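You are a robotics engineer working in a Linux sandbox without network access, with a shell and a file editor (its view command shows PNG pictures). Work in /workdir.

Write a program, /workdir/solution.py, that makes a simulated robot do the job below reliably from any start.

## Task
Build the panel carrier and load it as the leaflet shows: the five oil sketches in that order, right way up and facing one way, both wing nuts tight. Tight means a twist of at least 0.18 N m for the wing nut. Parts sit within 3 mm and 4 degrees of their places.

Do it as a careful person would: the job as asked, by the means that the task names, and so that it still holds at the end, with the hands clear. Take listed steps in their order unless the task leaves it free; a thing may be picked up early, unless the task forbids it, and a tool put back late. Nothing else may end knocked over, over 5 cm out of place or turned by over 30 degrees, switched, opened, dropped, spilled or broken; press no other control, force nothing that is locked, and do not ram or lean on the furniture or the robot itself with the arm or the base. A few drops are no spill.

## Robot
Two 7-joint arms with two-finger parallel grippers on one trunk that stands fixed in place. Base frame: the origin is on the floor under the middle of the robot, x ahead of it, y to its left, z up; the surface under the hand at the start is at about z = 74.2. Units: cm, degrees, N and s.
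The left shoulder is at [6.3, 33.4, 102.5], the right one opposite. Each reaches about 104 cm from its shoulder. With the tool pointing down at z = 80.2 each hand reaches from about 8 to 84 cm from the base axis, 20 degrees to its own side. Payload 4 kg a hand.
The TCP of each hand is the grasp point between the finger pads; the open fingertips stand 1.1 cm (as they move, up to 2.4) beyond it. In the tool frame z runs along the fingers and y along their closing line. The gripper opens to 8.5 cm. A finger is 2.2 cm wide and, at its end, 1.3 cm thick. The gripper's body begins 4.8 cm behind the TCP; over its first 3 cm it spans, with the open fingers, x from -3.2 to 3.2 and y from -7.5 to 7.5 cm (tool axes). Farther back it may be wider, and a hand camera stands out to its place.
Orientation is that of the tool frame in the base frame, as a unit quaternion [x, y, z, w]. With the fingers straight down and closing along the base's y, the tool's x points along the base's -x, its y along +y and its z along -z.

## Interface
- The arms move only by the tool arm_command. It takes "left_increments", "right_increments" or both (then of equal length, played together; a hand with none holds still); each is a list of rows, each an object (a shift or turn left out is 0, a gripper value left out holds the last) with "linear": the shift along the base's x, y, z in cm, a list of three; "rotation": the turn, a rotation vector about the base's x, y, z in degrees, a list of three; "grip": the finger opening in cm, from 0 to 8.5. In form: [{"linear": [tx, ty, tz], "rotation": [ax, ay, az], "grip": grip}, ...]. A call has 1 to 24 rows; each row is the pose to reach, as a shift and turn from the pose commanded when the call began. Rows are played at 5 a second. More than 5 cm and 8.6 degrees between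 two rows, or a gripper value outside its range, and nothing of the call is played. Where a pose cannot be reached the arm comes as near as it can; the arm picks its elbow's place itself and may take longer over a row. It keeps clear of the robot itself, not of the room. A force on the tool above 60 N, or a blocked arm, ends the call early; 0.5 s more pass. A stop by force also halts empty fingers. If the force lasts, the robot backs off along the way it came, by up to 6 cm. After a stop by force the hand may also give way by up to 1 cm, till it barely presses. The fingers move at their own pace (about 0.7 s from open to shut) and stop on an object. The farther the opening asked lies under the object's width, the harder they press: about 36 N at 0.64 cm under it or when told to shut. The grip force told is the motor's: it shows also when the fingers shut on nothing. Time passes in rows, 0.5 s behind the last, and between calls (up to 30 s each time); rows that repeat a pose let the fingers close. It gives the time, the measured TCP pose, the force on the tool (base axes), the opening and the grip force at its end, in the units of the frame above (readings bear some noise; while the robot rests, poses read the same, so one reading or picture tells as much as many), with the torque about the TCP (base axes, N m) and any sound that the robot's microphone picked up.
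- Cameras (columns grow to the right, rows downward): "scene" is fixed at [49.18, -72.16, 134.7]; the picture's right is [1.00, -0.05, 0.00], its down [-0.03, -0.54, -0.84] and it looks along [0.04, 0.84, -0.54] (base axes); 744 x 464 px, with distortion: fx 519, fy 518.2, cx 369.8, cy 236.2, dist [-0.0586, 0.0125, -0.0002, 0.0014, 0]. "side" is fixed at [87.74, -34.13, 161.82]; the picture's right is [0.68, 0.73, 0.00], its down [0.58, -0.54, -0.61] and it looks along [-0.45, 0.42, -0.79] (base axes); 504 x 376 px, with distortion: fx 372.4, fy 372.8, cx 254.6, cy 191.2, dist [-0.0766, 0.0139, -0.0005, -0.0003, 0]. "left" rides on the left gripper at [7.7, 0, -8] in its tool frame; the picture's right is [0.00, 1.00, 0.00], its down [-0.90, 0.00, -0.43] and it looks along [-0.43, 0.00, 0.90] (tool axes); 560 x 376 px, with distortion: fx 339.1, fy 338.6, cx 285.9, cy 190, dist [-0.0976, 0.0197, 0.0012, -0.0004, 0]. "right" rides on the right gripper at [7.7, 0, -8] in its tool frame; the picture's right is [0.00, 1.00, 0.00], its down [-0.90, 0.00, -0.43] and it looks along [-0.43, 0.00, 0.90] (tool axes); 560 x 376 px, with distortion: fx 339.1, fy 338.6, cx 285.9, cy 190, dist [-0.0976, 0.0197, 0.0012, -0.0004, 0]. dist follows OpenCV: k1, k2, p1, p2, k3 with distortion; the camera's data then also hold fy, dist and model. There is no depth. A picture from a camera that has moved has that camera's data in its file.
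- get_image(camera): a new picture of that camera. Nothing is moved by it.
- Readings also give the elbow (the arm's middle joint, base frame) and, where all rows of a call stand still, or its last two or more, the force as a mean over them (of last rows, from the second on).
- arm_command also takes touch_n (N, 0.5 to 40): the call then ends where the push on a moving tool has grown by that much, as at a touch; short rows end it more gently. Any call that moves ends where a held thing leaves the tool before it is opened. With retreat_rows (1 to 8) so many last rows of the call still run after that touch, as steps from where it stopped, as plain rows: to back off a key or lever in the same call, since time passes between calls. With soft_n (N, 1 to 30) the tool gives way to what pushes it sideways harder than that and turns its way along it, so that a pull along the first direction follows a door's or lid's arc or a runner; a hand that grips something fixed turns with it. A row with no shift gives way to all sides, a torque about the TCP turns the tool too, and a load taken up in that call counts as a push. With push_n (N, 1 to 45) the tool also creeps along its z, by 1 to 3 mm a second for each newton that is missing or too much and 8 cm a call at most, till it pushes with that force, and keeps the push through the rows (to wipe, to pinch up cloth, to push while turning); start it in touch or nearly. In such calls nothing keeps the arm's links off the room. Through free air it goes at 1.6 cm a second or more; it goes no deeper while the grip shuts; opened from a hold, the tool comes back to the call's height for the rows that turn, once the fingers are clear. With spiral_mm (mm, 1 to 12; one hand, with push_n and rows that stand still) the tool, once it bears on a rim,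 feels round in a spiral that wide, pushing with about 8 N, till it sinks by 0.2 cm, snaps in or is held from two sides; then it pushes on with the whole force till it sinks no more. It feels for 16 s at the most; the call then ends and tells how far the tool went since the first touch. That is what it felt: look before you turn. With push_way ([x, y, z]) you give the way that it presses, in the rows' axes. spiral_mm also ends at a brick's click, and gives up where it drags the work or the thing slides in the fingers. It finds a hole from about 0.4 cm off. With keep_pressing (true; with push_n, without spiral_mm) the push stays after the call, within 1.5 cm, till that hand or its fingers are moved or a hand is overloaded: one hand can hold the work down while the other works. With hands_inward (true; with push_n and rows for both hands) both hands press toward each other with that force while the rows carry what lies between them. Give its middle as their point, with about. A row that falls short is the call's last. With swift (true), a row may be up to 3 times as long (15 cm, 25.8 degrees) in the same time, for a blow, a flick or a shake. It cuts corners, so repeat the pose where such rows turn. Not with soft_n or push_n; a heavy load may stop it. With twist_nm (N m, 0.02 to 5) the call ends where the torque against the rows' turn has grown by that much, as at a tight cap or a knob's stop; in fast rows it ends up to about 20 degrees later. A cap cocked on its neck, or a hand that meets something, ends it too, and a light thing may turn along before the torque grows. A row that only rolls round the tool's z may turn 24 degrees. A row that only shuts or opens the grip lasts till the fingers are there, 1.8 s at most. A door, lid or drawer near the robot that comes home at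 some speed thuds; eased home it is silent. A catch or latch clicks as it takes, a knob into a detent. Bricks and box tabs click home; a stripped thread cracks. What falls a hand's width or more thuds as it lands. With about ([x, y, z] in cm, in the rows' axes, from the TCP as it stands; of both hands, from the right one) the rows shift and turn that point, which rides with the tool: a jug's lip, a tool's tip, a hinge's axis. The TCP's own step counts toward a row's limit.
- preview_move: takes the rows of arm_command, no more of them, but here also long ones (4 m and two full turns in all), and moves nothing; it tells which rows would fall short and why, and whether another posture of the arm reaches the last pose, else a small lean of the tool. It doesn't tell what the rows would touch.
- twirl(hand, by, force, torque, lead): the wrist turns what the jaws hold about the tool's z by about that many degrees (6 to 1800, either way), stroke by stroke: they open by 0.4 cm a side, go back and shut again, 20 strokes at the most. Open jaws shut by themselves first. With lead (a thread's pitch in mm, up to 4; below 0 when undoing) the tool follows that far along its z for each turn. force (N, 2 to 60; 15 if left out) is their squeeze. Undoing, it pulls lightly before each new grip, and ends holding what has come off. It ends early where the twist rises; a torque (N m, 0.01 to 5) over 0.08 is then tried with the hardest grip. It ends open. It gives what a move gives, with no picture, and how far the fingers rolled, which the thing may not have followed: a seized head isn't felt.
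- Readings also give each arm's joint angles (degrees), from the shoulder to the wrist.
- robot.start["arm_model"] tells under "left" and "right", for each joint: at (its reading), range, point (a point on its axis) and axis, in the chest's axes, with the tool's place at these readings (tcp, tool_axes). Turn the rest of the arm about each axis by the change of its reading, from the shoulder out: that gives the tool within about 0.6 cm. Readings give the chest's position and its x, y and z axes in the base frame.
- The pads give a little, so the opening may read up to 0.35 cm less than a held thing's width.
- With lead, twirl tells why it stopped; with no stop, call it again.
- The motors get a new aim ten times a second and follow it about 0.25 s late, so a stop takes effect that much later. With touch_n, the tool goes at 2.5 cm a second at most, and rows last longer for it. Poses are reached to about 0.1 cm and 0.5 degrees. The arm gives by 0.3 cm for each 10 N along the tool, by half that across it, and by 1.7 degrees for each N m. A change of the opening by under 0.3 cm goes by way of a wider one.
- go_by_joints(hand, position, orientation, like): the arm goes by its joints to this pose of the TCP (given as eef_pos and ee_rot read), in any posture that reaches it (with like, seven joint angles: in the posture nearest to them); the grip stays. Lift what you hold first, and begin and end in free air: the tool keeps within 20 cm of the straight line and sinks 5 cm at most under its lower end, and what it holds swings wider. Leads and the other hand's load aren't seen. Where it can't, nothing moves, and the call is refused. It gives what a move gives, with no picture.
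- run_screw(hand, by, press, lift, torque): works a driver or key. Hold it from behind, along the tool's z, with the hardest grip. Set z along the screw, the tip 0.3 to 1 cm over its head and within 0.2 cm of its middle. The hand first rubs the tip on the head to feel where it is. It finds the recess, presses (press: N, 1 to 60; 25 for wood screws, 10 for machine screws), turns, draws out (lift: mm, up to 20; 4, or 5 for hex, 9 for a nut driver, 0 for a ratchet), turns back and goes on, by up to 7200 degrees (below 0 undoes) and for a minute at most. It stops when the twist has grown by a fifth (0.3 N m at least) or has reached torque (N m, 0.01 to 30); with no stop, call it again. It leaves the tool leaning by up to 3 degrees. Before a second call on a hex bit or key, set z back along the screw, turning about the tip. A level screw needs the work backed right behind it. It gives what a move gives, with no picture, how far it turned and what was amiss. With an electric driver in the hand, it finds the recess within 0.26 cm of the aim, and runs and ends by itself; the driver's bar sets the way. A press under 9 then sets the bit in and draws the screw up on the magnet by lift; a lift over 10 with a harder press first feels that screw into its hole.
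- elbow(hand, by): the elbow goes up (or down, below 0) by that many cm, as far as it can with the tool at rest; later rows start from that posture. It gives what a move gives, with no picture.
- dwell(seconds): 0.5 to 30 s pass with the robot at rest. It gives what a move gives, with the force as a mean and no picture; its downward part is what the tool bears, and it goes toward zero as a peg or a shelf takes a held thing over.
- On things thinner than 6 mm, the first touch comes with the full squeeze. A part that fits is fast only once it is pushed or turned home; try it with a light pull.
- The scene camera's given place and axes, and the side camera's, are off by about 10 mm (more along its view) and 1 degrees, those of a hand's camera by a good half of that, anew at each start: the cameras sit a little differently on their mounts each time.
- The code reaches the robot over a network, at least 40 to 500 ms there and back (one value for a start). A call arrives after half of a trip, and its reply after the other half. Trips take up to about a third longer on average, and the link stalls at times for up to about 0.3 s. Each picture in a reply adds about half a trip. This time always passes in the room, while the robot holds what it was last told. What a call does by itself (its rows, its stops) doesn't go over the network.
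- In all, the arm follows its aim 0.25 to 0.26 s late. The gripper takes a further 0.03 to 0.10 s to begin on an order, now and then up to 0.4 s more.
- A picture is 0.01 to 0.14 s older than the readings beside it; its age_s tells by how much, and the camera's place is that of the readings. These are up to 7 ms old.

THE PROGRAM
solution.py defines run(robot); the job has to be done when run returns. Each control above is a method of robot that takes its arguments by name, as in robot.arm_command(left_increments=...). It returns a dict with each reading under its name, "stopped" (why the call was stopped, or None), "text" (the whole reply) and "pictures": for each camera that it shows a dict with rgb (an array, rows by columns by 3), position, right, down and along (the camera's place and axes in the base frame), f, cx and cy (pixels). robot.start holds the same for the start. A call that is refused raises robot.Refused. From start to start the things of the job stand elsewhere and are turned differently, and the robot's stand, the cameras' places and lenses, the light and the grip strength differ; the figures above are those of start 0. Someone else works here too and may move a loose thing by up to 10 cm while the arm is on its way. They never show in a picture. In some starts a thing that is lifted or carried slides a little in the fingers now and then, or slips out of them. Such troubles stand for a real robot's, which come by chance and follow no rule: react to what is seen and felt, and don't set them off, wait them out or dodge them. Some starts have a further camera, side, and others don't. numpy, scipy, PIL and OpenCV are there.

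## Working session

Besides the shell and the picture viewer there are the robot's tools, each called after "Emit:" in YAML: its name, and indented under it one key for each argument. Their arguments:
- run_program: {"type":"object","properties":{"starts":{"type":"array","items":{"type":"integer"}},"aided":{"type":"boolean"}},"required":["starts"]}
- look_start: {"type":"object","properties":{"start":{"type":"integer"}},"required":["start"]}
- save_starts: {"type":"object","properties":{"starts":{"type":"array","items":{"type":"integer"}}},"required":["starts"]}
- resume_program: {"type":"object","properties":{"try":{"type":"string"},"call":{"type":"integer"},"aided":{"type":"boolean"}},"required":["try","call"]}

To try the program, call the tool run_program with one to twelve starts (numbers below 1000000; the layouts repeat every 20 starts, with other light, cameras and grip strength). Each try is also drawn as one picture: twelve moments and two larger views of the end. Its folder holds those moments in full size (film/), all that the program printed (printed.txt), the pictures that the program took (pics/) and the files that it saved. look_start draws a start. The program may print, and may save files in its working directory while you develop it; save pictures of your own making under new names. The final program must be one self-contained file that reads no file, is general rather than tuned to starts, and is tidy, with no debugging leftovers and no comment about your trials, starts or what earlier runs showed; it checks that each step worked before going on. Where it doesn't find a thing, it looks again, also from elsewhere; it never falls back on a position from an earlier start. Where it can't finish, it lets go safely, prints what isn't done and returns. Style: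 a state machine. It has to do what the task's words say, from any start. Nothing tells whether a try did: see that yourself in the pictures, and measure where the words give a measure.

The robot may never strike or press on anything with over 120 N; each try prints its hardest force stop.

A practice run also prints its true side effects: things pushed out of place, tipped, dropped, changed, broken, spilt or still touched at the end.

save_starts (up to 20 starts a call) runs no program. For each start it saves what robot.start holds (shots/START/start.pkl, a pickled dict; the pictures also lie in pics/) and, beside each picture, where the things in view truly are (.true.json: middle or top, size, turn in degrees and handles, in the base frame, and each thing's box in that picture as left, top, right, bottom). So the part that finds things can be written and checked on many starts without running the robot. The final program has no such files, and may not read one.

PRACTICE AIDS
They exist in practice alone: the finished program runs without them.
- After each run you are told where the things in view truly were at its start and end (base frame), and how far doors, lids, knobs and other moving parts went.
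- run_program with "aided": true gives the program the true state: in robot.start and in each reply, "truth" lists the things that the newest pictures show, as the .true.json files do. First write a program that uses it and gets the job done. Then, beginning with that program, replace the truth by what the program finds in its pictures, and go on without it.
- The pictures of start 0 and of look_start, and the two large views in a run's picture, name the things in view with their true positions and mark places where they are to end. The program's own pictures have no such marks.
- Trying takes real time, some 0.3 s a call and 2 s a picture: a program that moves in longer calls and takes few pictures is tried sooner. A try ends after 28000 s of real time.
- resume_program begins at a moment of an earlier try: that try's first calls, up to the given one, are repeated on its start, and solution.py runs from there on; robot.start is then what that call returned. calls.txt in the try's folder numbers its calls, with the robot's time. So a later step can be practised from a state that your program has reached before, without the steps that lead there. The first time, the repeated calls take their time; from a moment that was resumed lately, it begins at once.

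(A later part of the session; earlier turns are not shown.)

Emit:
run_program:
  starts: [20,13,2,5,21,22]
  aided: true

```text
start 20: the program ran to its end; ended at 614 s after 255 calls; force stops 0; side effects: none; picture: runs/027_start20/film.png
truly, at the start (base frame, cm): carrier base middle [47.1, 19.1, 81.3], turned -2.0 degrees; grooved end board middle [40.9, 31.1, 79.6], turned 117.0 degrees; grooved end board middle [46.9, 40.6, 79.6], turned -90.0 degrees; purple oil sketch middle [46.9, -23.4, 79.8], turned -62.0 degrees; blue oil sketch middle [56.8, -18.1, 79.8], turned -62.0 degrees; green oil sketch middle [42.0, -26.1, 79.8], turned -62.0 degrees; yellow oil sketch middle [61.7, -15.5, 79.8], turned -62.0 degrees; red oil sketch middle [51.8, -20.8, 79.8], turned -62.0 degrees; carrying handle middle [63.5, 30.5, 76.7], turned -95.0 degrees; wing nut middle [62.7, 5.6, 75.3], turned -112.0 degrees; wing nut middle [55.5, 2.6, 75.3], turned 57.0 degrees; slotted drying stand middle [51.8, -20.8, 75.4], turned -62.0 degrees
truly, at the end (base frame, cm): carrier base middle [51.6, 20.9, 81.3], turned 16.0 degrees; grooved end board middle [59.5, 23.0, 81.0], turned 16.0 degrees; grooved end board middle [43.7, 18.7, 81.0], turned -165.0 degrees; purple oil sketch middle [50.5, 24.7, 81.0], turned 15.0 degrees; blue oil sketch middle [60.8, -15.8, 74.4], turned -61.0 degrees; green oil sketch middle [44.9, 3.1, 80.0], turned -47.0 degrees; yellow oil sketch middle [57.7, 17.4, 91.9], turned -47.0 degrees; red oil sketch middle [50.8, 11.0, 86.0], turned -48.0 degrees; carrying handle middle [64.3, 30.9, 76.7], turned -89.0 degrees; wing nut middle [62.7, 5.6, 75.3], turned -112.0 degrees; wing nut middle [55.5, 2.6, 75.3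], turned 57.0 degrees
pick: the purple is not where it was
pick: the purple is not where it was
seat: the purple did not go home
pick: the blue is not where it was
carry: the carrier is not where it was
search: the carrier was not found nearby
search: the carrier was not found nearby
search: the carrier was not found nearby
search: the carrier was not found nearby
search: the carrier was not found nearby
search: the carrier was not found nearby
search: the carrier was not found nearby
Not done: handle not fitted, red not fitted, yellow not fitted, green not fitted, blue not fitted, nut not fitted, nut not fitted

start 13: the program ran to its end; ended at 1521 s after 677 calls; force stops 0; side effects: none; picture: runs/027_start13/film.png
truly, at the start (base frame, cm): carrier base middle [36.2, 5.3, 81.3], turned -167.0 degrees; grooved end board middle [39.7, 18.9, 79.6], turned 92.0 degrees; grooved end board middle [33.9, 42.9, 79.6], turned -67.0 degrees; purple oil sketch middle [38.6, -17.2, 79.8], turned -110.0 degrees; blue oil sketch middle [49.1, -21.1, 79.8], turned -110.0 degrees; green oil sketch middle [33.4, -15.3, 79.8], turned -110.0 degrees; yellow oil sketch middle [54.4, -23.1, 79.8], turned -110.0 degrees; red oil sketch middle [43.9, -19.2, 79.8], turned -110.0 degrees; carrying handle middle [47.4, 37.9, 76.7], turned 98.0 degrees; wing nut middle [51.8, 0.9, 75.3], turned 26.0 degrees; wing nut middle [58.2, 0.6, 75.3], turned 143.0 degrees; slotted drying stand middle [43.9, -19.2, 75.4], turned -110.0 degrees; leaflet middle [74.7, 8.0, 87.5], turned -85.0 degrees
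truly, at the end (base frame, cm): carrier base middle [36.2, 5.3, 81.3], turned -168.0 degrees; grooved end board middle [44.2, 6.9, 80.9], turned 12.0 degrees; grooved end board middle [28.2, 3.5, 80.9], turned -168.0 degrees; purple oil sketch middle [37.0, 1.3, 81.0], turned -168.0 degrees; blue oil sketch middle [36.5, 3.2, 81.0], turned -168.0 degrees; green oil sketch middle [36.2, 5.2, 81.0], turned -168.0 degrees; yellow oil sketch middle [35.7, 7.1, 81.0], turned -168.0 degrees; red oil sketch middle [35.4, 9.1, 81.0], turned -168.0 degrees; carrying handle middle [36.1, 5.2, 88.9], turned -168.0 degrees; wing nut middle [27.8, 3.5, 88.7], turned 126.0 degrees; wing nut middle [44.6, 7.1, 88.7], turned -150.0 degrees
pick: the purple is not where it was
pick: the purple faces the other way
pick: the purple is not where it was
pick: the purple is not where it was
pick: the purple is not where it was
pick: the purple faces the other way
insert: the purple went in with one end only
pick: the blue is not where it was
pick: the blue is not where it was
pick: the blue is not where it was
pick: the blue is not where it was
pick: the blue is not where it was
pick: the blue is not where it was
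pick: the yellow is not where it was
pick: the red is not where it was
The carrier is built and loaded, and both nuts are tight.

start 2: the program ran to its end; ended at 736 s after 291 calls; force stops 0; side effects: none; picture: runs/027_start2/film.png
truly, at the start (base frame, cm): carrier base middle [39.4, -10.4, 81.3], turned -3.0 degrees; grooved end board middle [30.7, 4.6, 79.6], turned 117.0 degrees; grooved end board middle [31.0, 15.9, 79.6], turned -86.0 degrees; purple oil sketch middle [37.7, -32.6, 79.8], turned -74.0 degrees; blue oil sketch middle [48.5, -29.4, 79.8], turned -74.0 degrees; green oil sketch middle [32.4, -34.1, 79.8], turned -74.0 degrees; yellow oil sketch middle [53.9, -27.8, 79.8], turned -74.0 degrees; red oil sketch middle [43.1, -31.0, 79.8], turned -74.0 degrees; carrying handle middle [48.4, 27.2, 76.7], turned 52.0 degrees; wing nut middle [54.4, 12.1, 75.3], turned -4.0 degrees; wing nut middle [58.6, 2.1, 75.3], turned -65.0 degrees; slotted drying stand middle [43.1, -31.0, 75.4], turned -74.0 degrees; leaflet middle [73.6, 6.0, 87.5], turned -88.0 degrees
truly, at the end (base frame, cm): carrier base middle [39.4, -10.4, 81.3], turned -3.0 degrees; grooved end board middle [32.8, 9.3, 75.4], turned -84.0 degrees; grooved end board middle [30.3, 22.3, 75.4], turned -84.0 degrees; purple oil sketch middle [37.7, -32.6, 79.8], turned -74.0 degrees; blue oil sketch middle [48.5, -29.4, 79.8], turned -74.0 degrees; green oil sketch middle [32.4, -34.1, 79.8], turned -74.0 degrees; yellow oil sketch middle [53.9, -27.8, 79.8], turned -74.0 degrees; red oil sketch middle [43.1, -31.0, 79.8], turned -74.0 degrees; carrying handle middle [48.4, 27.2, 76.7], turned 52.0 degrees; wing nut middle [54.4, 12.1, 75.3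], turned -4.0 degrees; wing nut middle [58.6, 2.1, 75.3], turned -65.0 degrees; slotted drying stand middle [43.1, -31.0, 75.4], turned -74.0 degrees
lift: the board left the fingers
survey: not found: board, board
survey: not found: board, board
survey: not found: board
survey: not found: board, board
survey: not found: board, board
survey: not found: board, board
survey: not found: board, board
survey: not found: board
Not done: board not fitted, board not fitted, handle not fitted, red not fitted, yellow not fitted, green not fitted, blue not fitted, purple not fitted, nut not fitted, nut not fitted

start 5: the program ran to its end; ended at 1012 s after 524 calls; force stops 0; side effects: none; picture: runs/027_start5/film.png
truly, at the start (base frame, cm): carrier base middle [37.1, 2.2, 81.3], turned -61.0 degrees; grooved end board middle [31.2, 25.3, 79.6], turned 89.0 degrees; grooved end board middle [46.2, 23.9, 79.6], turned -97.0 degrees; purple oil sketch middle [47.6, -22.6, 79.8], turned -91.0 degrees; blue oil sketch middle [58.8, -22.8, 79.8], turned -91.0 degrees; green oil sketch middle [42.0, -22.5, 79.8], turned -91.0 degrees; yellow oil sketch middle [64.4, -23.0, 79.8], turned -91.0 degrees; red oil sketch middle [53.2, -22.7, 79.8], turned -91.0 degrees; carrying handle middle [61.1, 22.7, 76.7], turned -89.0 degrees; wing nut middle [56.1, 4.5, 75.3], turned 153.0 degrees; wing nut middle [56.2, -0.4, 75.3], turned 154.0 degrees; leaflet middle [75.6, 14.0, 87.5], turned -90.0 degrees; slotted drying stand middle [53.2, -22.7, 75.4], turned -91.0 degrees
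truly, at the end (base frame, cm): carrier base middle [37.4, 2.4, 81.3], turned -63.0 degrees; grooved end board middle [33.8, 9.8, 80.9], turned 117.0 degrees; grooved end board middle [41.2, -4.8, 80.9], turned -63.0 degrees; purple oil sketch middle [41.1, 4.2, 81.0], turned -63.0 degrees; blue oil sketch middle [39.3, 3.3, 81.0], turned -63.0 degrees; green oil sketch middle [37.5, 2.5, 81.0], turned -63.0 degrees; yellow oil sketch middle [35.8, 1.5, 81.0], turned -63.0 degrees; red oil sketch middle [34.0, 0.6, 81.0], turned -63.0 degrees; carrying handle middle [37.5, 2.5, 88.9], turned -63.0 degrees; wing nut middle [33.5, 10.1, 88.7], turned -160.0 degrees; wing nut middle [41.4, -5.2, 88.7], turned -82.0 degrees
pick: the purple is not where it was
pick: the purple is not where it was
pick: the blue is not where it was
pick: the blue is not where it was
The carrier is built and loaded, and both nuts are tight.

start 21: the program ran to its end; ended at 1072 s after 514 calls; force stops 0; side effects: none; picture: runs/027_start21/film.png
truly, at the start (base frame, cm): carrier base middle [45.4, -1.4, 81.3], turned -64.0 degrees; grooved end board middle [36.0, 27.0, 79.6], turned 64.0 degrees; grooved end board middle [36.7, 36.2, 79.6], turned -109.0 degrees; purple oil sketch middle [44.6, -23.6, 79.8], turned -99.0 degrees; blue oil sketch middle [55.7, -25.4, 79.8], turned -99.0 degrees; green oil sketch middle [39.1, -22.8, 79.8], turned -99.0 degrees; yellow oil sketch middle [61.2, -26.2, 79.8], turned -99.0 degrees; red oil sketch middle [50.2, -24.5, 79.8], turned -99.0 degrees; carrying handle middle [52.5, 31.5, 76.7], turned -90.0 degrees; wing nut middle [62.2, 14.0, 75.3], turned -51.0 degrees; wing nut middle [61.5, -13.1, 75.3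], turned -37.0 degrees; slotted drying stand middle [50.2, -24.5, 75.4], turned -99.0 degrees
truly, at the end (base frame, cm): carrier base middle [45.5, -1.3, 81.3], turned -65.0 degrees; grooved end board middle [42.1, 6.1, 80.9], turned 115.0 degrees; grooved end board middle [49.0, -8.8, 80.9], turned -65.0 degrees; purple oil sketch middle [49.1, 0.4, 81.0], turned -65.0 degrees; blue oil sketch middle [47.4, -0.4, 81.0], turned -65.0 degrees; green oil sketch middle [45.6, -1.4, 81.0], turned -65.0 degrees; yellow oil sketch middle [43.8, -2.2, 81.0], turned -65.0 degrees; red oil sketch middle [42.0, -3.0, 81.0], turned -65.0 degrees; carrying handle middle [45.5, -1.3, 88.9], turned -65.0 degrees; wing nut middle [49.1, -9.1, 88.7], turned 24.0 degrees; wing nut middle [41.8, 6.5, 88.7], turned 96.0 degrees
survey: not found: red
pick: the purple is not where it was
The carrier is built and loaded, and both nuts are tight.

start 22: the program ran to its end; ended at 833 s after 328 calls; force stops 0; side effects: none; picture: runs/027_start22/film.png
truly, at the start (base frame, cm): carrier base middle [39.4, -10.4, 81.3], turned -3.0 degrees; grooved end board middle [30.7, 4.6, 79.6], turned 117.0 degrees; grooved end board middle [31.0, 15.9, 79.6], turned -86.0 degrees; purple oil sketch middle [37.7, -32.6, 79.8], turned -74.0 degrees; blue oil sketch middle [48.5, -29.4, 79.8], turned -74.0 degrees; green oil sketch middle [32.4, -34.1, 79.8], turned -74.0 degrees; yellow oil sketch middle [53.9, -27.8, 79.8], turned -74.0 degrees; red oil sketch middle [43.1, -31.0, 79.8], turned -74.0 degrees; carrying handle middle [48.4, 27.2, 76.7], turned 52.0 degrees; wing nut middle [54.4, 12.1, 75.3], turned -4.0 degrees; wing nut middle [58.6,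 2.1, 75.3], turned -65.0 degrees; slotted drying stand middle [43.1, -31.0, 75.4], turned -74.0 degrees; leaflet middle [73.6, 6.0, 87.5], turned -88.0 degrees
truly, at the end (base frame, cm): carrier base middle [39.4, -10.4, 81.3], turned -3.0 degrees; grooved end board middle [31.2, -10.0, 81.0], turned 177.0 degrees; grooved end board middle [42.7, -5.2, 77.2], turned -60.0 degrees; purple oil sketch middle [37.7, -32.6, 79.8], turned -74.0 degrees; blue oil sketch middle [48.5, -29.4, 79.8], turned -74.0 degrees; green oil sketch middle [32.4, -34.1, 79.8], turned -74.0 degrees; yellow oil sketch middle [53.9, -27.8, 79.8], turned -74.0 degrees; red oil sketch middle [43.1, -31.0, 79.8], turned -74.0 degrees; carrying handle middle [48.4, 27.2, 76.7], turned 52.0 degrees; wing nut middle [54.4, 12.1, 75.3], turned -4.0 degrees; wing nut middle [58.6, 2.1, 75.3], turned -65.0 degrees; slotted drying stand middle [43.1, -31.0, 75.4], turned -74.0 degrees
carry: the board left the fingers
survey: not found: board
survey: not found: board
pick: the board is not where it was
survey: not found: board
survey: not found: board
survey: not found: board
survey: not found: board
choose: no way was found to fit the board
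Not done: board not fitted, handle not fitted, red not fitted, yellow not fitted, green not fitted, blue not fitted, purple not fitted, nut not fitted, nut not fitted
```

```bash
cd /workdir; ls; wc -l src/*.py; ls runs | tail -20; ls dev
```

```text
__pycache__
carrier.py
dev
pics
runs
shots
solution.py
src
start0
view
  163 src/a_geometry.py
   87 src/b_parts.py
  362 src/c_vision.py
  144 src/d_hand.py
  185 src/e_scene.py
  167 src/f_plan.py
  578 src/g_job.py
 1686 total
022_start14
022_start15
022_start2
022_start5
022_start6
022_start7
022_start8
022_start9
023_start20
024_start13
024_start20
024_start7
025_start13
026_start13
027_start13
027_start2
027_start20
027_start21
027_start22
027_start5
__pycache__
build.sh
cal0.py
cal1.py
col.py
col2.py
cue1.py
dbg.py
devrun.py
dims.py
dims1.py
ed.py
f_job_old.py
face1.py
face2.py
final.sh
find1.py
find2.py
find3.py
find4.py
find5.py
h_push.py
hook.sh
ins.py
leaf1.py
log.sh
lv.py
m.py
meas0.py
mock.py
mont.py
plan1.py
reach.py
slide1.py
slide2.py
slide3.py
src_v1
src_v2
survey_solution.py
sv0.pkl
sv1.pkl
sv10.pkl
sv11.pkl
sv12.pkl
sv14.pkl
sv15.pkl
sv16.pkl
sv17.pkl
sv19.pkl
sv2.pkl
sv3.pkl
sv4.pkl
sv6.pkl
sv8.pkl
t1.py
t2.py
tight.py
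tr.py
truth.py
usedev.sh
z1.py
```

```bash
cd /workdir; cat src/a_geometry.py src/b_parts.py
```

```text
import copy
import itertools
import math

import cv2
import numpy as np
from scipy import fft
from scipy.optimize import least_squares
from scipy.spatial import ConvexHull, cKDTree
from scipy.spatial.transform import Rotation

UP = np.array([0.0, 0.0, 1.0])


# ---------------------------------------------------------------- poses (4 x 4, cm, degrees)

def pose(position=(0, 0, 0), turn=(0, 0, 0)):
    """The pose with this position and this rotation vector."""
    matrix = np.eye(4)
    matrix[:3, :3] = Rotation.from_rotvec(np.array(turn, float), degrees=True).as_matrix()
    matrix[:3, 3] = position
    return matrix


def upright(position, yaw):
    return pose(position, (0, 0, yaw))


def lifted(place, height):
    return pose((0, 0, height)) @ place


def inverse(matrix):
    return np.linalg.inv(matrix)


def apply(matrix, points):
    return np.asarray(points, float) @ matrix[:3, :3].T + matrix[:3, 3]


def turn_of(matrix):
    return Rotation.from_matrix(matrix[:3, :3]).as_rotvec(degrees=True)


def yaw_of(matrix):
    return math.degrees(math.atan2(matrix[1, 0], matrix[0, 0]))


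def tilt_of(matrix):
    return math.degrees(math.acos(min(1.0, max(-1.0, matrix[2, 2]))))


def wrap(angle, period=360.0):
    return (angle + period / 2) % period - period / 2


def unit(vectors):
    vectors = np.asarray(vectors, float)
    return vectors / (np.linalg.norm(vectors, axis=-1, keepdims=True) + 1e-12)


def distance(a, b):
    """The level distance between two poses."""
    return float(np.linalg.norm(a[:2, 3] - b[:2, 3]))


def from_axes(position, axes):
    left, _, right = np.linalg.svd(np.array(axes, float).T)
    matrix = pose(position)
    matrix[:3, :3] = left @ right
    return matrix


HALF_TURN = upright((0, 0, 0), 180)


# ---------------------------------------------------------------- shapes

def box(x, y, z):
    return np.array(list(itertools.product(x, y, z)), float)


def ring(centre, u, v, count=20):
    angles = np.linspace(0, 2 * np.pi, count, endpoint=False)[:, None]
    return np.array(centre, float) + np.cos(angles) * u + np.sin(angles) * v


def cylinder(start, end, radius, end_radius=None):
    axis = unit(np.subtract(end, start))
    u = unit(np.cross(axis, (0.0, 1.0, 0.0) if abs(axis[1]) < 0.9 else UP))
    v = np.cross(axis, u)
    end_radius = end_radius or radius
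    return np.vstack([ring(start, radius * u, radius * v), ring(end, end_radius * u, end_radius * v)])


class Solids:
    """A union of convex solids, each given by its corners."""

    def __init__(self, solids):
        self.solids = solids
        self.hulls = [ConvexHull(solid) for solid in solids]
        self.planes = [np.unique(np.round(hull.equations, 6), axis=0) for hull in self.hulls]
        self.corners = np.vstack(solids)
        self.low, self.high = self.corners.min(0), self.corners.max(0)

    def clearance(self, points):
        """About how far each point lies outside."""
        return np.min([(points @ p[:, :3].T + p[:, 3]).max(1) for p in self.planes], axis=0)

    def hides(self, points, eye, grow=-0.01):
        """Which points lie behind the solids, seen from the eye."""
        hidden = np.zeros(len(points), bool)
        for planes in self.planes:
            at_point = points @ planes[:, :3].T + planes[:, 3] - grow
            slope = planes[:, :3] @ eye + planes[:, 3] - grow - at_point
            slope[np.abs(slope) < 1e-9] = 1e-9
            crossing = -at_point / slope
            enter = np.where(slope < 0, crossing, 0).max(1)
            leave = np.where(slope > 0, crossing, 1).min(1)
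            hidden |= np.maximum(enter, 0) < np.minimum(leave, 1)
        return hidden


class Shape(Solids):
    """Solids with sample points on their edges and round the holes in their top."""

    def __init__(self, solids, holes=(), spacing=0.25, least=1):
        super().__init__(solids)
        self.holes = holes
        edges = [edge for hull in self.hulls for edge in self._edges(hull)]
        for centre, radius in holes:
            rim = ring(centre, (radius, 0, 0), (0, radius, 0))
            edges += [(a, b, UP, UP) for a, b in zip(rim, np.roll(rim, 1, 0))]
        samples, weights = [], []
        for a, b, first, second in edges:
            count = max(least, round(np.linalg.norm(b - a) / spacing))
            samples += [(a + (b - a) * (k + 0.5) / count, unit(b - a), first, second) for k in range(count)]
            weights += [min(1.0, (6 / count) ** 0.5)] * count
        points, tangents, first, second = np.array(samples).transpose(1, 0, 2)
        cosine = (first * second).sum(1)
        sharp = (cosine < 0.8) | (cosine > 0.9999)
        outside = points + 0.004 * (first + second)
        across = 0.02 * unit(first - second) * sharp[:, None]
        keep = np.minimum(self.clearance(outside + across), self.clearance(outside - across)) > 0
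        self.points, self.tangents, self.sharp = points[keep], tangents[keep], sharp[keep]
        self.normals, self.weights = np.stack([first[keep], second[keep]]), np.array(weights)[keep]

    @staticmethod
    def _edges(hull):
        for i, neighbours in enumerate(hull.neighbors):
            for j in neighbours[neighbours > i]:
                first, second = hull.equations[i, :3], hull.equations[j, :3]
                if first @ second < 0.9999:
                    a, b = hull.points[np.intersect1d(hull.simplices[i], hull.simplices[j])]
                    yield a, b, first, second

    def outline(self, eye):
        """The edge samples that show from the eye, as rows: point, tangent, outward way on a silhouette, weight."""
        facing = ((eye - self.points) * self.normals).sum(2) > 0
        shown = np.where(self.sharp, facing.any(0), facing[0] != facing[1])
        shown[shown] = ~self.hides(self.points[shown], eye)
        outward = self.normals.sum(0) * (facing[0] != facing[1])[:, None]
        return np.c_[self.points, self.tangents, outward, self.weights][shown]


# ---------------------------------------------------------------- the parts
# Each part's frame has its origin in the middle of its foot, x along its length and z up.

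HOUSING_Z, DECK_Z = 1.2, 1.7
ROD_X, ROD_TOP = 8.62, 14.05
BOARD_TOP, BORE_Y, GROOVE_PITCH, GROOVE_FLOOR = 10.86, -0.4, 2.0, 0.6
SKETCH_TOP, SLOT_Z = 10.0, 0.6
BAR_TOP, GRIP_Z = 1.1, 4.33
HUB_TOP, NUT_TOP, THREAD_PITCH = 1.0, 2.26, 0.1
NUT_SEAT_Z = HOUSING_Z + BOARD_TOP + BAR_TOP
LEAFLET_WIDTH, LEAFLET_DEPTH, LEAFLET_HEIGHT = 42.0, 18.6, 26.5


def base_shape():
    width = (-5.8, 5.8)
    solids = [box((-10.8, 10.8), width, (0, HOUSING_Z))]
    solids += [box(x, width, (HOUSING_Z, DECK_Z)) for x in ((-10.8, -9.48), (-6.95, 6.95), (9.48, 10.8))]
    solids += [cylinder((x, 0, HOUSING_Z), (x, 0, ROD_TOP), 0.29) for x in (-ROD_X, ROD_X)]
    return Shape(solids)


def board_shape():
    """The grooves are on the +y side."""
    walls = [-5.6] + [k * GROOVE_PITCH + side * 0.28 for k in range(-2, 3) for side in (-1, 1)] + [5.6]
    solids = [box((-5.6, 5.6), (-1.2, GROOVE_FLOOR), (0, BOARD_TOP))]
    solids += [box(rib, (GROOVE_FLOOR, 1.2), (0, BOARD_TOP)) for rib in zip(walls[::2], walls[1::2])]
    return Shape(solids, [((0, BORE_Y, BOARD_TOP), 0.355)], spacing=0.2)


def handle_shape():
    solids = [box((-10.4, 10.4), (-1.5, 1.5), (0, BAR_TOP)), cylinder((-3.6, 0, GRIP_Z), (3.6, 0, GRIP_Z), 0.45)]
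    solids += [cylinder((x, 0, BAR_TOP), (x, 0, GRIP_Z - 0.8), 0.45) for x in (-4.5, 4.5)]
    return Shape(solids, [((x, 0, BAR_TOP), 0.365) for x in (-ROD_X, ROD_X)], spacing=0.2)


def nut_shape():
    wings = [cylinder((x, -0.2, 1.58), (x, 0.2, 1.58), 0.66) for x in (-1.2, 1.2)]
    return Shape([cylinder((0, 0, 0), (0, 0, HUB_TOP), 0.85)] + wings, [((0, 0, HUB_TOP), 0.31)], spacing=0.1)


def leaflet_shape():
    """The origin is the middle of the lower edge; the sheet leans back toward +y."""
    side = [(0, 0), (LEAFLET_DEPTH, LEAFLET_HEIGHT), (LEAFLET_DEPTH, 0)]
    return Shape([np.array([(x, y, z) for x in (-LEAFLET_WIDTH / 2, LEAFLET_WIDTH / 2) for y, z in side])],
                 spacing=0.5)


BASE, BOARD, HANDLE, NUT, LEAFLET = base_shape(), board_shape(), handle_shape(), nut_shape(), leaflet_shape()
SKETCH = Shape([box((-7.5, 7.5), (-0.2, 0.2), (0, SKETCH_TOP))], least=6)
STAND = Shape([box((-5.5, 5.5), (-13.5, 13.5), (0, 2.4))])


class Thing:
    """A part on the table, and where it was last seen."""

    def __init__(self, name, shape, place=None):
        self.name, self.shape, self.pose = name, shape, place
        self.colour = name if shape is SKETCH else None


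# ---------------------------------------------------------------- the gripper, in its tool frame

WRIST_BACK = 30.95
CAMERA_MOUNT = pose((7.695, 0, -7.97), (-19.98, -19.98, 88.38))


def fingertip(opening):
    """How far the fingertips stand beyond the TCP."""
    return 2.38 - 1.28 * (max(opening - 0.6, 0.0) / 7.9) ** 2


def fingers(opening):
    tip, half = fingertip(opening), opening / 2
    solids = []
    for side in (-1, 1):
        solids.append(box((-1.1, 1.1), (side * half, side * (half + 1.35)), (tip - 3.8, tip)))
        solids.append(box((-1.5, 1.5), (side * half, side * (half + 1.9)), (tip - 6, tip - 2.6)))
        solids.append(box((-1.9, 1.9), (0, side * min(7.5, half + 5.8)), (-8, tip - 5.0)))
    return solids


def hand_solids(opening):
    body = [box((-3.5, 3.5), (-6.5, 6.5), (-9, -4.8)), box((-6.5, 5), (-5, 5), (-30, -9)),
            box((4.5, 11.5), (-2.5, 2.5), (-13, -6.3)), box((4, 9), (-5, 5), (-22, -15))]
    return fingers(opening) + body
```

```bash
cd /workdir; cat src/c_vision.py
```

```text
# ---------------------------------------------------------------- pictures

TABLE_COLOUR = np.array([108.0, 126.0, 108.0])
HUES = {'red': 3, 'yellow': 44, 'green': 128, 'blue': 214, 'purple': 272}
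HARDBOARD_HUE = 25


def told_pose(picture):
    return from_axes(picture['position'], [picture['right'], picture['down'], picture['along']])


class Eye:
    """A hand camera: its mount as told, the error of that mount, and its colour balance."""

    def __init__(self, mount):
        self.mount, self.error, self.gain, self.calibrated = mount, np.zeros(6), np.ones(3), False


class View:
    """One picture of a hand camera."""

    def __init__(self, picture, eye, opening):
        self.eye = eye
        self.rgb = np.asarray(picture['rgb'])[..., :3].astype(np.uint8)
        self.size = np.array(self.rgb.shape[1::-1])
        self.focus = np.array([picture['f'], picture.get('fy', picture['f'])], float)
        self.centre = np.array([picture['cx'], picture['cy']], float)
        self.distortion = np.array(picture.get('dist', np.zeros(5)), float)
        self.told = told_pose(picture)
        self.tool = self.told @ inverse(eye.mount)
        self.fingers = Solids(fingers(opening))

    def camera(self, error=None):
        error = self.eye.error if error is None else error
        return self.told @ pose(error[:3], error[3:6])

    def project(self, points):
        camera = self.camera()
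        local = (points - camera[:3, 3]) @ camera[:3, :3]
        x, y = np.moveaxis(local[..., :2] / np.maximum(local[..., 2:], 1e-3), -1, 0)
        k1, k2, p1, p2, k3 = self.distortion
        r2 = np.minimum(x * x + y * y, 2.0)
        radial = 1 + r2 * (k1 + r2 * (k2 + r2 * k3))
        bent = [x * radial + 2 * p1 * x * y + p2 * (r2 + 2 * x * x), y * radial + p1 * (r2 + 2 * y * y) + 2 * p2 * x * y]
        return np.stack(bent, -1) * self.focus + self.centre

    def inside(self, pixels, margin=0):
        return ((pixels >= margin) & (pixels <= self.size - 1 - margin)).all(-1)

    def unblocked(self, points, others=()):
        """Which points lie in the picture, with neither the fingers nor another thing in front."""
        eye = self.camera()[:3, 3]
        free = self.inside(self.project(points), 4)
        for solids, place, grow in [(self.fingers, self.tool, 0.12)] + [(t.shape, t.pose, 0.06) for t in others]:
            back = inverse(place)
            free[free] = ~solids.hides(apply(back, points[free]), apply(back, eye), grow)
        return free

    def finger_mask(self):
        mask = np.zeros(self.rgb.shape[:2], np.uint8)
        for solid in self.fingers.solids:
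            pixels = np.clip(self.project(apply(self.tool, solid)), -3000, 3000)
            cv2.fillConvexPoly(mask, cv2.convexHull(pixels.astype(np.int32)), 1)
        return cv2.dilate(mask, np.ones((9, 9), np.uint8)) > 0

    def table_mask(self):
        ratio = np.log((self.balanced(1.5) + 1) / TABLE_COLOUR)
        tint = np.linalg.norm(ratio[..., ::2] - ratio[..., 1:2], axis=2)
        green = (tint < 0.11) & (ratio[..., 1] > -0.9) & (ratio[..., 1] < 0.4) & ~self.finger_mask()
        green = cv2.morphologyEx(green.astype(np.uint8), cv2.MORPH_OPEN, np.ones((5, 5)))
        green = cv2.morphologyEx(green, cv2.MORPH_CLOSE, np.ones((9, 9)))
        return cv2.erode(green, np.ones((9, 9)), borderValue=0)

    def balanced(self, blur=0.6):
        return cv2.GaussianBlur(self.rgb.astype(np.float32), (0, 0), blur) * self.eye.gain.astype(np.float32)

    def cue(self, name):
        """A picture that is bright where a thing of that stuff or colour shows."""
        rgb = self.balanced()
        if name == 'wood':
            return np.clip((rgb[..., 0] - 110) / 100, 0, 1)
        if name == 'paper':
            return np.clip((rgb.min(2) - 115) / 40, 0, 1)
        return paint(rgb, name)


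def paint(rgb, colour):
    """How much each pixel looks like that paint, from 0 to 1."""
    hue, saturation, value = cv2.split(cv2.cvtColor(rgb.astype(np.float32) / 255, cv2.COLOR_RGB2HSV))
    width, least = {'red': (10, 0.3), 'yellow': (12, 0.45), 'green': (35, 0.22)}.get(colour, (24, 0.2))
    likeness = np.clip(1.5 - np.abs(wrap(hue - HUES[colour])) / width, 0, 1)
    return likeness * np.clip((saturation - least) / 0.15, 0, 1) * np.clip((value - 0.1) / 0.1, 0, 1)


def bare(rgb):
    """How much each pixel looks like the hardboard of a sketch's back, from 0 to 1."""
    hue, saturation, _ = cv2.split(cv2.cvtColor(rgb.astype(np.float32) / 255, cv2.COLOR_RGB2HSV))
    return np.clip(2.5 - np.abs(hue - HARDBOARD_HUE) / 5, 0, 1) * np.clip((saturation - 0.2) / 0.1, 0, 1)


def sample(image, pixels, method=cv2.INTER_LINEAR):
    return cv2.remap(image, pixels.astype(np.float32), None, method)


class Plan:
    """A level grid over the table, onto which pictures are laid."""

    def __init__(self, low, high, step):
        self.low, self.step = np.array(low, float), step
        self.xy = np.stack(np.meshgrid(*(np.arange(a, b, step) for a, b in zip(low, high)), indexing='ij'), -1)

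    def point(self, index):
        return self.low + self.step * np.asarray(index)

    def pixels(self, view, z):
        return view.project(np.dstack([self.xy, np.full(self.xy.shape[:2], z)]))


# ---------------------------------------------------------------- calibrating a hand camera on the table's grain

def balance(eye, views, table_z):
    """Sets the eye's gain so that the commonest colour on the table becomes TABLE_COLOUR."""
    plan = Plan((36, -50), (70, 50), 0.7)
    colours = []
    for view in views:
        pixels = plan.pixels(view, table_z)
        free = sample((~view.finger_mask()).astype(np.float32), pixels) > 0.99
        colours.append(sample(cv2.blur(view.rgb, (5, 5)), pixels)[free])
    colours = np.log(np.vstack(colours) + 1.0)
    tints = colours[:, ::2] - colours[:, 1:2]
    near = np.ones(len(colours), bool)
    for radius in (0.2, 0.1, 0.07, 0.07):
        near = np.linalg.norm(tints - np.median(tints[near], 0), axis=1) < radius
    eye.gain = TABLE_COLOUR / np.exp(np.median(colours[near], 0))


def table_grain(view, plan, z):
    pixels = plan.pixels(view, z)
    mask = sample(view.table_mask(), pixels, cv2.INTER_NEAREST).astype(np.float32)
    grey = sample(np.log(view.rgb.astype(np.float32).mean(2) + 10), pixels, cv2.INTER_CUBIC) * mask
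    fine, coarse = (cv2.GaussianBlur(grey, (0, 0), s) / (cv2.GaussianBlur(mask, (0, 0), s) + 1e-6) for s in (1, 4))
    return (fine - coarse) * mask, mask


def match_grain(first, second, reach, half=16, cell=32):
    """Pairs of grid indices where two laid-out pictures show the same patch of table."""
    shared = cv2.erode(first[1] * second[1], np.ones((2 * half + 1,) * 2), borderValue=0)
    detail = cv2.cornerMinEigenVal(first[0], half) * shared
    border = half + reach
    spots = []
    for row, column in itertools.product(*(range(border, n - border - cell, cell) for n in detail.shape)):
        _, best, _, (u, v) = cv2.minMaxLoc(detail[row:row + cell, column:column + cell])
        if best > 0:
            spots.append((best, row + v, column + u))
    pairs = []
    for _, row, column in sorted(spots, reverse=True)[:40]:
        score = cv2.matchTemplate(second[0][row - border:row + border + 1, column - border:column + border + 1],
                                  first[0][row - half:row + half + 1, column - half:column + half + 1],
                                  cv2.TM_CCOEFF_NORMED)
        _, best, _, (u, v) = cv2.minMaxLoc(score)
        if best < 0.65 or min(u, v) == 0 or max(u, v) == 2 * reach:
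            continue
        near = score[v - 1:v + 2, u - 1:u + 2].astype(float)
        slope = np.array([near[2, 1] - near[0, 1], near[1, 2] - near[1, 0]]) / 2
        mixed = (near[2, 2] + near[0, 0] - near[0, 2] - near[2, 0]) / 4
        bend = np.array([[near[2, 1] + near[0, 1] - 2 * best, mixed], [mixed, near[1, 2] + near[1, 0] - 2 * best]])
        if np.linalg.det(bend) > 1e-6:
            shift = np.array([v, u]) - reach - np.linalg.solve(bend, slope)
            pairs.append(((row, column), (row + shift[0], column + shift[1])))
    return pairs


def calibrate(eye, views, table_z):
    """Sets the eye's mount error so that all views agree on the table.

    Returns the table's height and the median disagreement, or None where too little table shows.
    """
    balance(eye, views, table_z)
    plan = Plan((18, -60), (85, 60), 0.125)
    prior = np.array([1, 1, 1, 1, 1, 1, 2.0])
    start = np.r_[np.zeros(6), table_z]
    for reach in (22, 4):
        grains = [table_grain(view, plan, table_z) for view in views]
        matches = [(i, j, *plan.point(pair)) for i, j in itertools.combinations(range(len(views)), 2)
                   for pair in match_grain(grains[i], grains[j], reach)]
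        if len(matches) < 100:
            return None
        which = np.array([match[:2] for match in matches])
        points = np.dstack([np.array([match[2:] for match in matches]), np.full(which.shape, table_z)])
        cameras = np.array([view.camera() for view in views])[which]
        rays = np.einsum('mkji,mkj->mki', cameras[..., :3, :3], points - cameras[..., :3, 3])

        def disagreement(values):
            moved = np.array([view.camera(values) for view in views])[which]
            ways = np.einsum('mkij,mkj->mki', moved[..., :3, :3], rays)
            hits = moved[..., :2, 3] + ways[..., :2] * ((values[6] - moved[..., 2, 3]) / ways[..., 2])[..., None]
            return np.r_[(hits[:, 0] - hits[:, 1]).ravel(), 0.02 * (values - start) / prior]

        values = np.r_[eye.error, table_z]
        for scale in (0.3, 0.04):
            values = least_squares(disagreement, values, loss='cauchy', f_scale=scale).x
        eye.error, table_z = values[:6], float(values[6])
    return table_z, float(np.median(np.abs(disagreement(values))))


# ---------------------------------------------------------------- finding things from above

def footprint(shape, level, margin):
    """The template of a shape's plan at a level: a function giving (inside, counts) for points of its frame."""
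    def template(xy):
        points = np.c_[xy, np.full(len(xy), level)]
        inside = shape.clearance(points) < 0
        for centre, radius in shape.holes:
            inside &= np.linalg.norm(xy - centre[:2], axis=1) > radius
        return inside, (np.abs(xy) < shape.high[:2] + margin).all(1)
    return template


def top_edge(xy):
    """The template of a sketch: paint on its top edge, and none behind or beside it."""
    x, y = np.abs(xy[:, 0]), xy[:, 1]
    return (x < 7.5) & (y < 0.2), (y > -0.3) & (y < np.where(x < 7.5, 1.0, 0.2)) & (x < 10)


def lower_edge(xy):
    """The template of the leaflet: paper behind its lower edge, and none before or beside it."""
    half = LEAFLET_WIDTH / 2
    x, y = np.abs(xy[:, 0]), xy[:, 1]
    return (y > 0) & (x < half), (y > -2.5) & (y < 1.5) & (x < half + 3)


def candidates(views, cue, z, template, radius, yaws, region, count=8):
    """Upright poses at height z where the template best fits the cue, as (score, pose), best first."""
    step = min(0.16 + radius / 55, 0.5)
    plan = Plan(np.subtract(region[0], radius), np.add(region[1], radius), step)
    total, weight = 0, 1e-6
    for view in views:
        pixels = plan.pixels(view, z)
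        seen = sample((~view.finger_mask()).astype(np.float32), pixels)
        total, weight = total + seen * sample(view.cue(cue), pixels), weight + seen
    image = (total / weight).astype(np.float32)
    half = int(radius / step)
    size = [fft.next_fast_len(n, real=True) for n in image.shape]
    spectrum, squares = fft.rfft2(image, size), fft.rfft2(image * image, size)
    offsets = np.stack(np.meshgrid(*[np.arange(-half, half + 1) * step] * 2, indexing='ij'), -1)

    def correlate(source, kernel):
        return fft.irfft2(source * kernel, size)[2 * half:image.shape[0], 2 * half:image.shape[1]]

    centres = plan.xy[half:-half, half:-half]
    best, best_yaw = np.zeros((2, *centres.shape[:2]))
    for yaw in np.arange(*yaws, math.degrees(2 * step / radius)):
        local = offsets.reshape(-1, 2) @ upright((0, 0, 0), yaw)[:2, :2]
        inside, counts = (a.reshape(offsets.shape[:2])[::-1, ::-1].astype(np.float32) for a in template(local))
        area = counts.sum()
        wanted = (inside - (inside * counts).sum() / area) * counts
        window = fft.rfft2(counts / area, size)
        variance = np.maximum(correlate(squares, window) - correlate(spectrum, window) ** 2, 0)
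        score = correlate(spectrum, fft.rfft2(wanted, size)) / np.sqrt((wanted ** 2).sum() * area * (variance + 0.01))
        best_yaw[score > best] = yaw
        best = np.maximum(best, score)
    found = []
    for _ in range(count):
        index = np.unravel_index(best.argmax(), best.shape)
        found.append((float(best[index]), upright((*centres[index], z), best_yaw[index])))
        best[np.linalg.norm(centres - centres[index], axis=2) < max(1.5, radius / 4)] = 0
    return found


# ---------------------------------------------------------------- fitting a shape's edges to pictures

def edge_samples(parts, place, view, others):
    """The visible edge samples of some parts (things posed relative to place), as Shape.outline gives them."""
    placed = [Thing(part.name, part.shape, place @ part.pose) for part in parts]
    samples = []
    for part, there in zip(parts, placed):
        rows = part.shape.outline(apply(inverse(there.pose), view.camera()[:3, 3]))
        blockers = [thing for thing in placed if thing is not there] + list(others)
        rows = rows[view.unblocked(apply(there.pose, rows[:, :3]), blockers)]
        turn = part.pose[:3, :3].T
        samples.append(np.c_[apply(part.pose, rows[:, :3]), rows[:, 3:6] @ turn, rows[:, 6:9] @ turn, rows[:, 9]])
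    return np.vstack(samples)


def uncrowded(pixels, along, across):
    """Leaves out samples beside which another edge runs so close that the two would blur into one."""
    keep = np.ones(len(pixels), bool)
    i, j = cKDTree(pixels).query_pairs(4.0, output_type='ndarray').T
    gap = np.abs(((pixels[i] - pixels[j]) * across[i]).sum(1))
    crowded = (gap > 0.8) & (gap < 3.0) & (np.abs((along[i] * along[j]).sum(1)) > 0.9)
    keep[i[crowded]] = keep[j[crowded]] = False
    return keep


def trace_edges(image, pixels, along, across, reach):
    """For each sample, the offset of the clearest edge within reach, and how clear it is (0 to 1)."""
    steps = np.arange(-reach - 1, reach + 1.01, 0.5)
    line = pixels[:, None] + steps[None, :, None] * across[:, None]
    profile = sum(sample(image, line + k * along[:, None], cv2.INTER_CUBIC) for k in (-1, 0, 1)) / 3
    slope = np.linalg.norm(profile[:, 2:] - profile[:, :-2], axis=2)
    before, here, after = slope[:, :-2], slope[:, 1:-1], slope[:, 2:]
    steps = steps[2:-2]
    merit = np.sqrt(here) * ((here >= before) & (here >= after)) / (1 + (steps / reach) ** 2)
    pick = np.arange(len(pixels)), merit.argmax(1)
    before, here, after = before[pick], here[pick], after[pick]
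    offset = steps[pick[1]] + 0.25 * (before - after) / np.minimum(before + after - 2 * here, -1e-6)
    return np.clip(offset, -reach, reach), np.clip((here - 6) / 24, 0, 1) * (merit[pick] > 0)


class Fit:
    """A fitted pose, with the share of its visible edges that the pictures bear out: of all, and of those across it."""

    def __init__(self, place, support=0.0, cross_support=0.0):
        self.pose, self.support, self.cross_support = place, support, cross_support


def fit_edges(parts, guess, views, freedom, others=(), reaches=(6, 4, 3, 2, 2), pivot=(0, 0, 0), colour=None):
    """Fits the parts' edges to the views. freedom: how far the guess may be off, along and about its axes.

    With a colour, all that is not of that colour is dimmed first.
    """
    def moved(values):
        return guess @ pose(np.add(pivot, values[:3]), values[3:6]) @ pose(np.negative(pivot))

    images = [view.balanced() * (0.3 + 0.7 * view.cue(colour)[..., None] if colour else 1) for view in views]
    # The seventh value is how many pixels too wide a silhouette looks.
    stiffness = np.diag(0.3 / np.square([*freedom, 0.5]))
    values = np.zeros(7)
    for reach in reaches:
        place = moved(values)
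        nudged = [moved(values + 0.01 * axis) for axis in np.eye(7)[:6]]
        rows = []
        for view, image in zip(views, images):
            samples = edge_samples(parts, place, view, others)
            if len(samples) < 5:
                continue
            points = samples[:, :3]
            pixels = view.project(apply(place, points))
            along = unit(view.project(apply(place, points + 0.01 * samples[:, 3:6])) - pixels)
            across = along[:, ::-1] * (-1, 1)
            shifted = [apply(n, points) for n in nudged] + [apply(place, points + 0.01 * samples[:, 6:9])]
            slopes = ((view.project(np.array(shifted)) - pixels) * across).sum(2).T / 0.01
            slopes[:, 6] = np.sign(slopes[:, 6])
            offsets, clarity = trace_edges(image, pixels + values[6] * slopes[:, 6:] * across, along, across, reach)
            rows.append(np.c_[slopes, offsets, clarity, samples[:, [9, 4]]][uncrowded(pixels, along, across)])
        rows = np.vstack(rows + [np.zeros((0, 11))])
        if len(rows) < 10:
            return Fit(guess)
        slopes, (offsets, clarity, weights, crosswise) = rows[:, :7], rows[:, 7:].T
        change = np.zeros(7)
        for scale in np.geomspace(reach, max(0.7, reach / 4), 8):
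            weighted = slopes * (weights * clarity / (1 + ((offsets - slopes @ change) / scale) ** 2))[:, None]
            change = np.linalg.solve(weighted.T @ slopes + stiffness, weighted.T @ offsets - stiffness @ values)
        values = values + change
    borne_out = (np.abs(offsets - slopes @ change) < 1) * clarity
    return Fit(moved(values), *(float(borne_out @ w / (w.sum() + 1e-6)) for w in (weights, weights * crosswise ** 2)))


def alone(shape):
    return [Thing('', shape, np.eye(4))]
```

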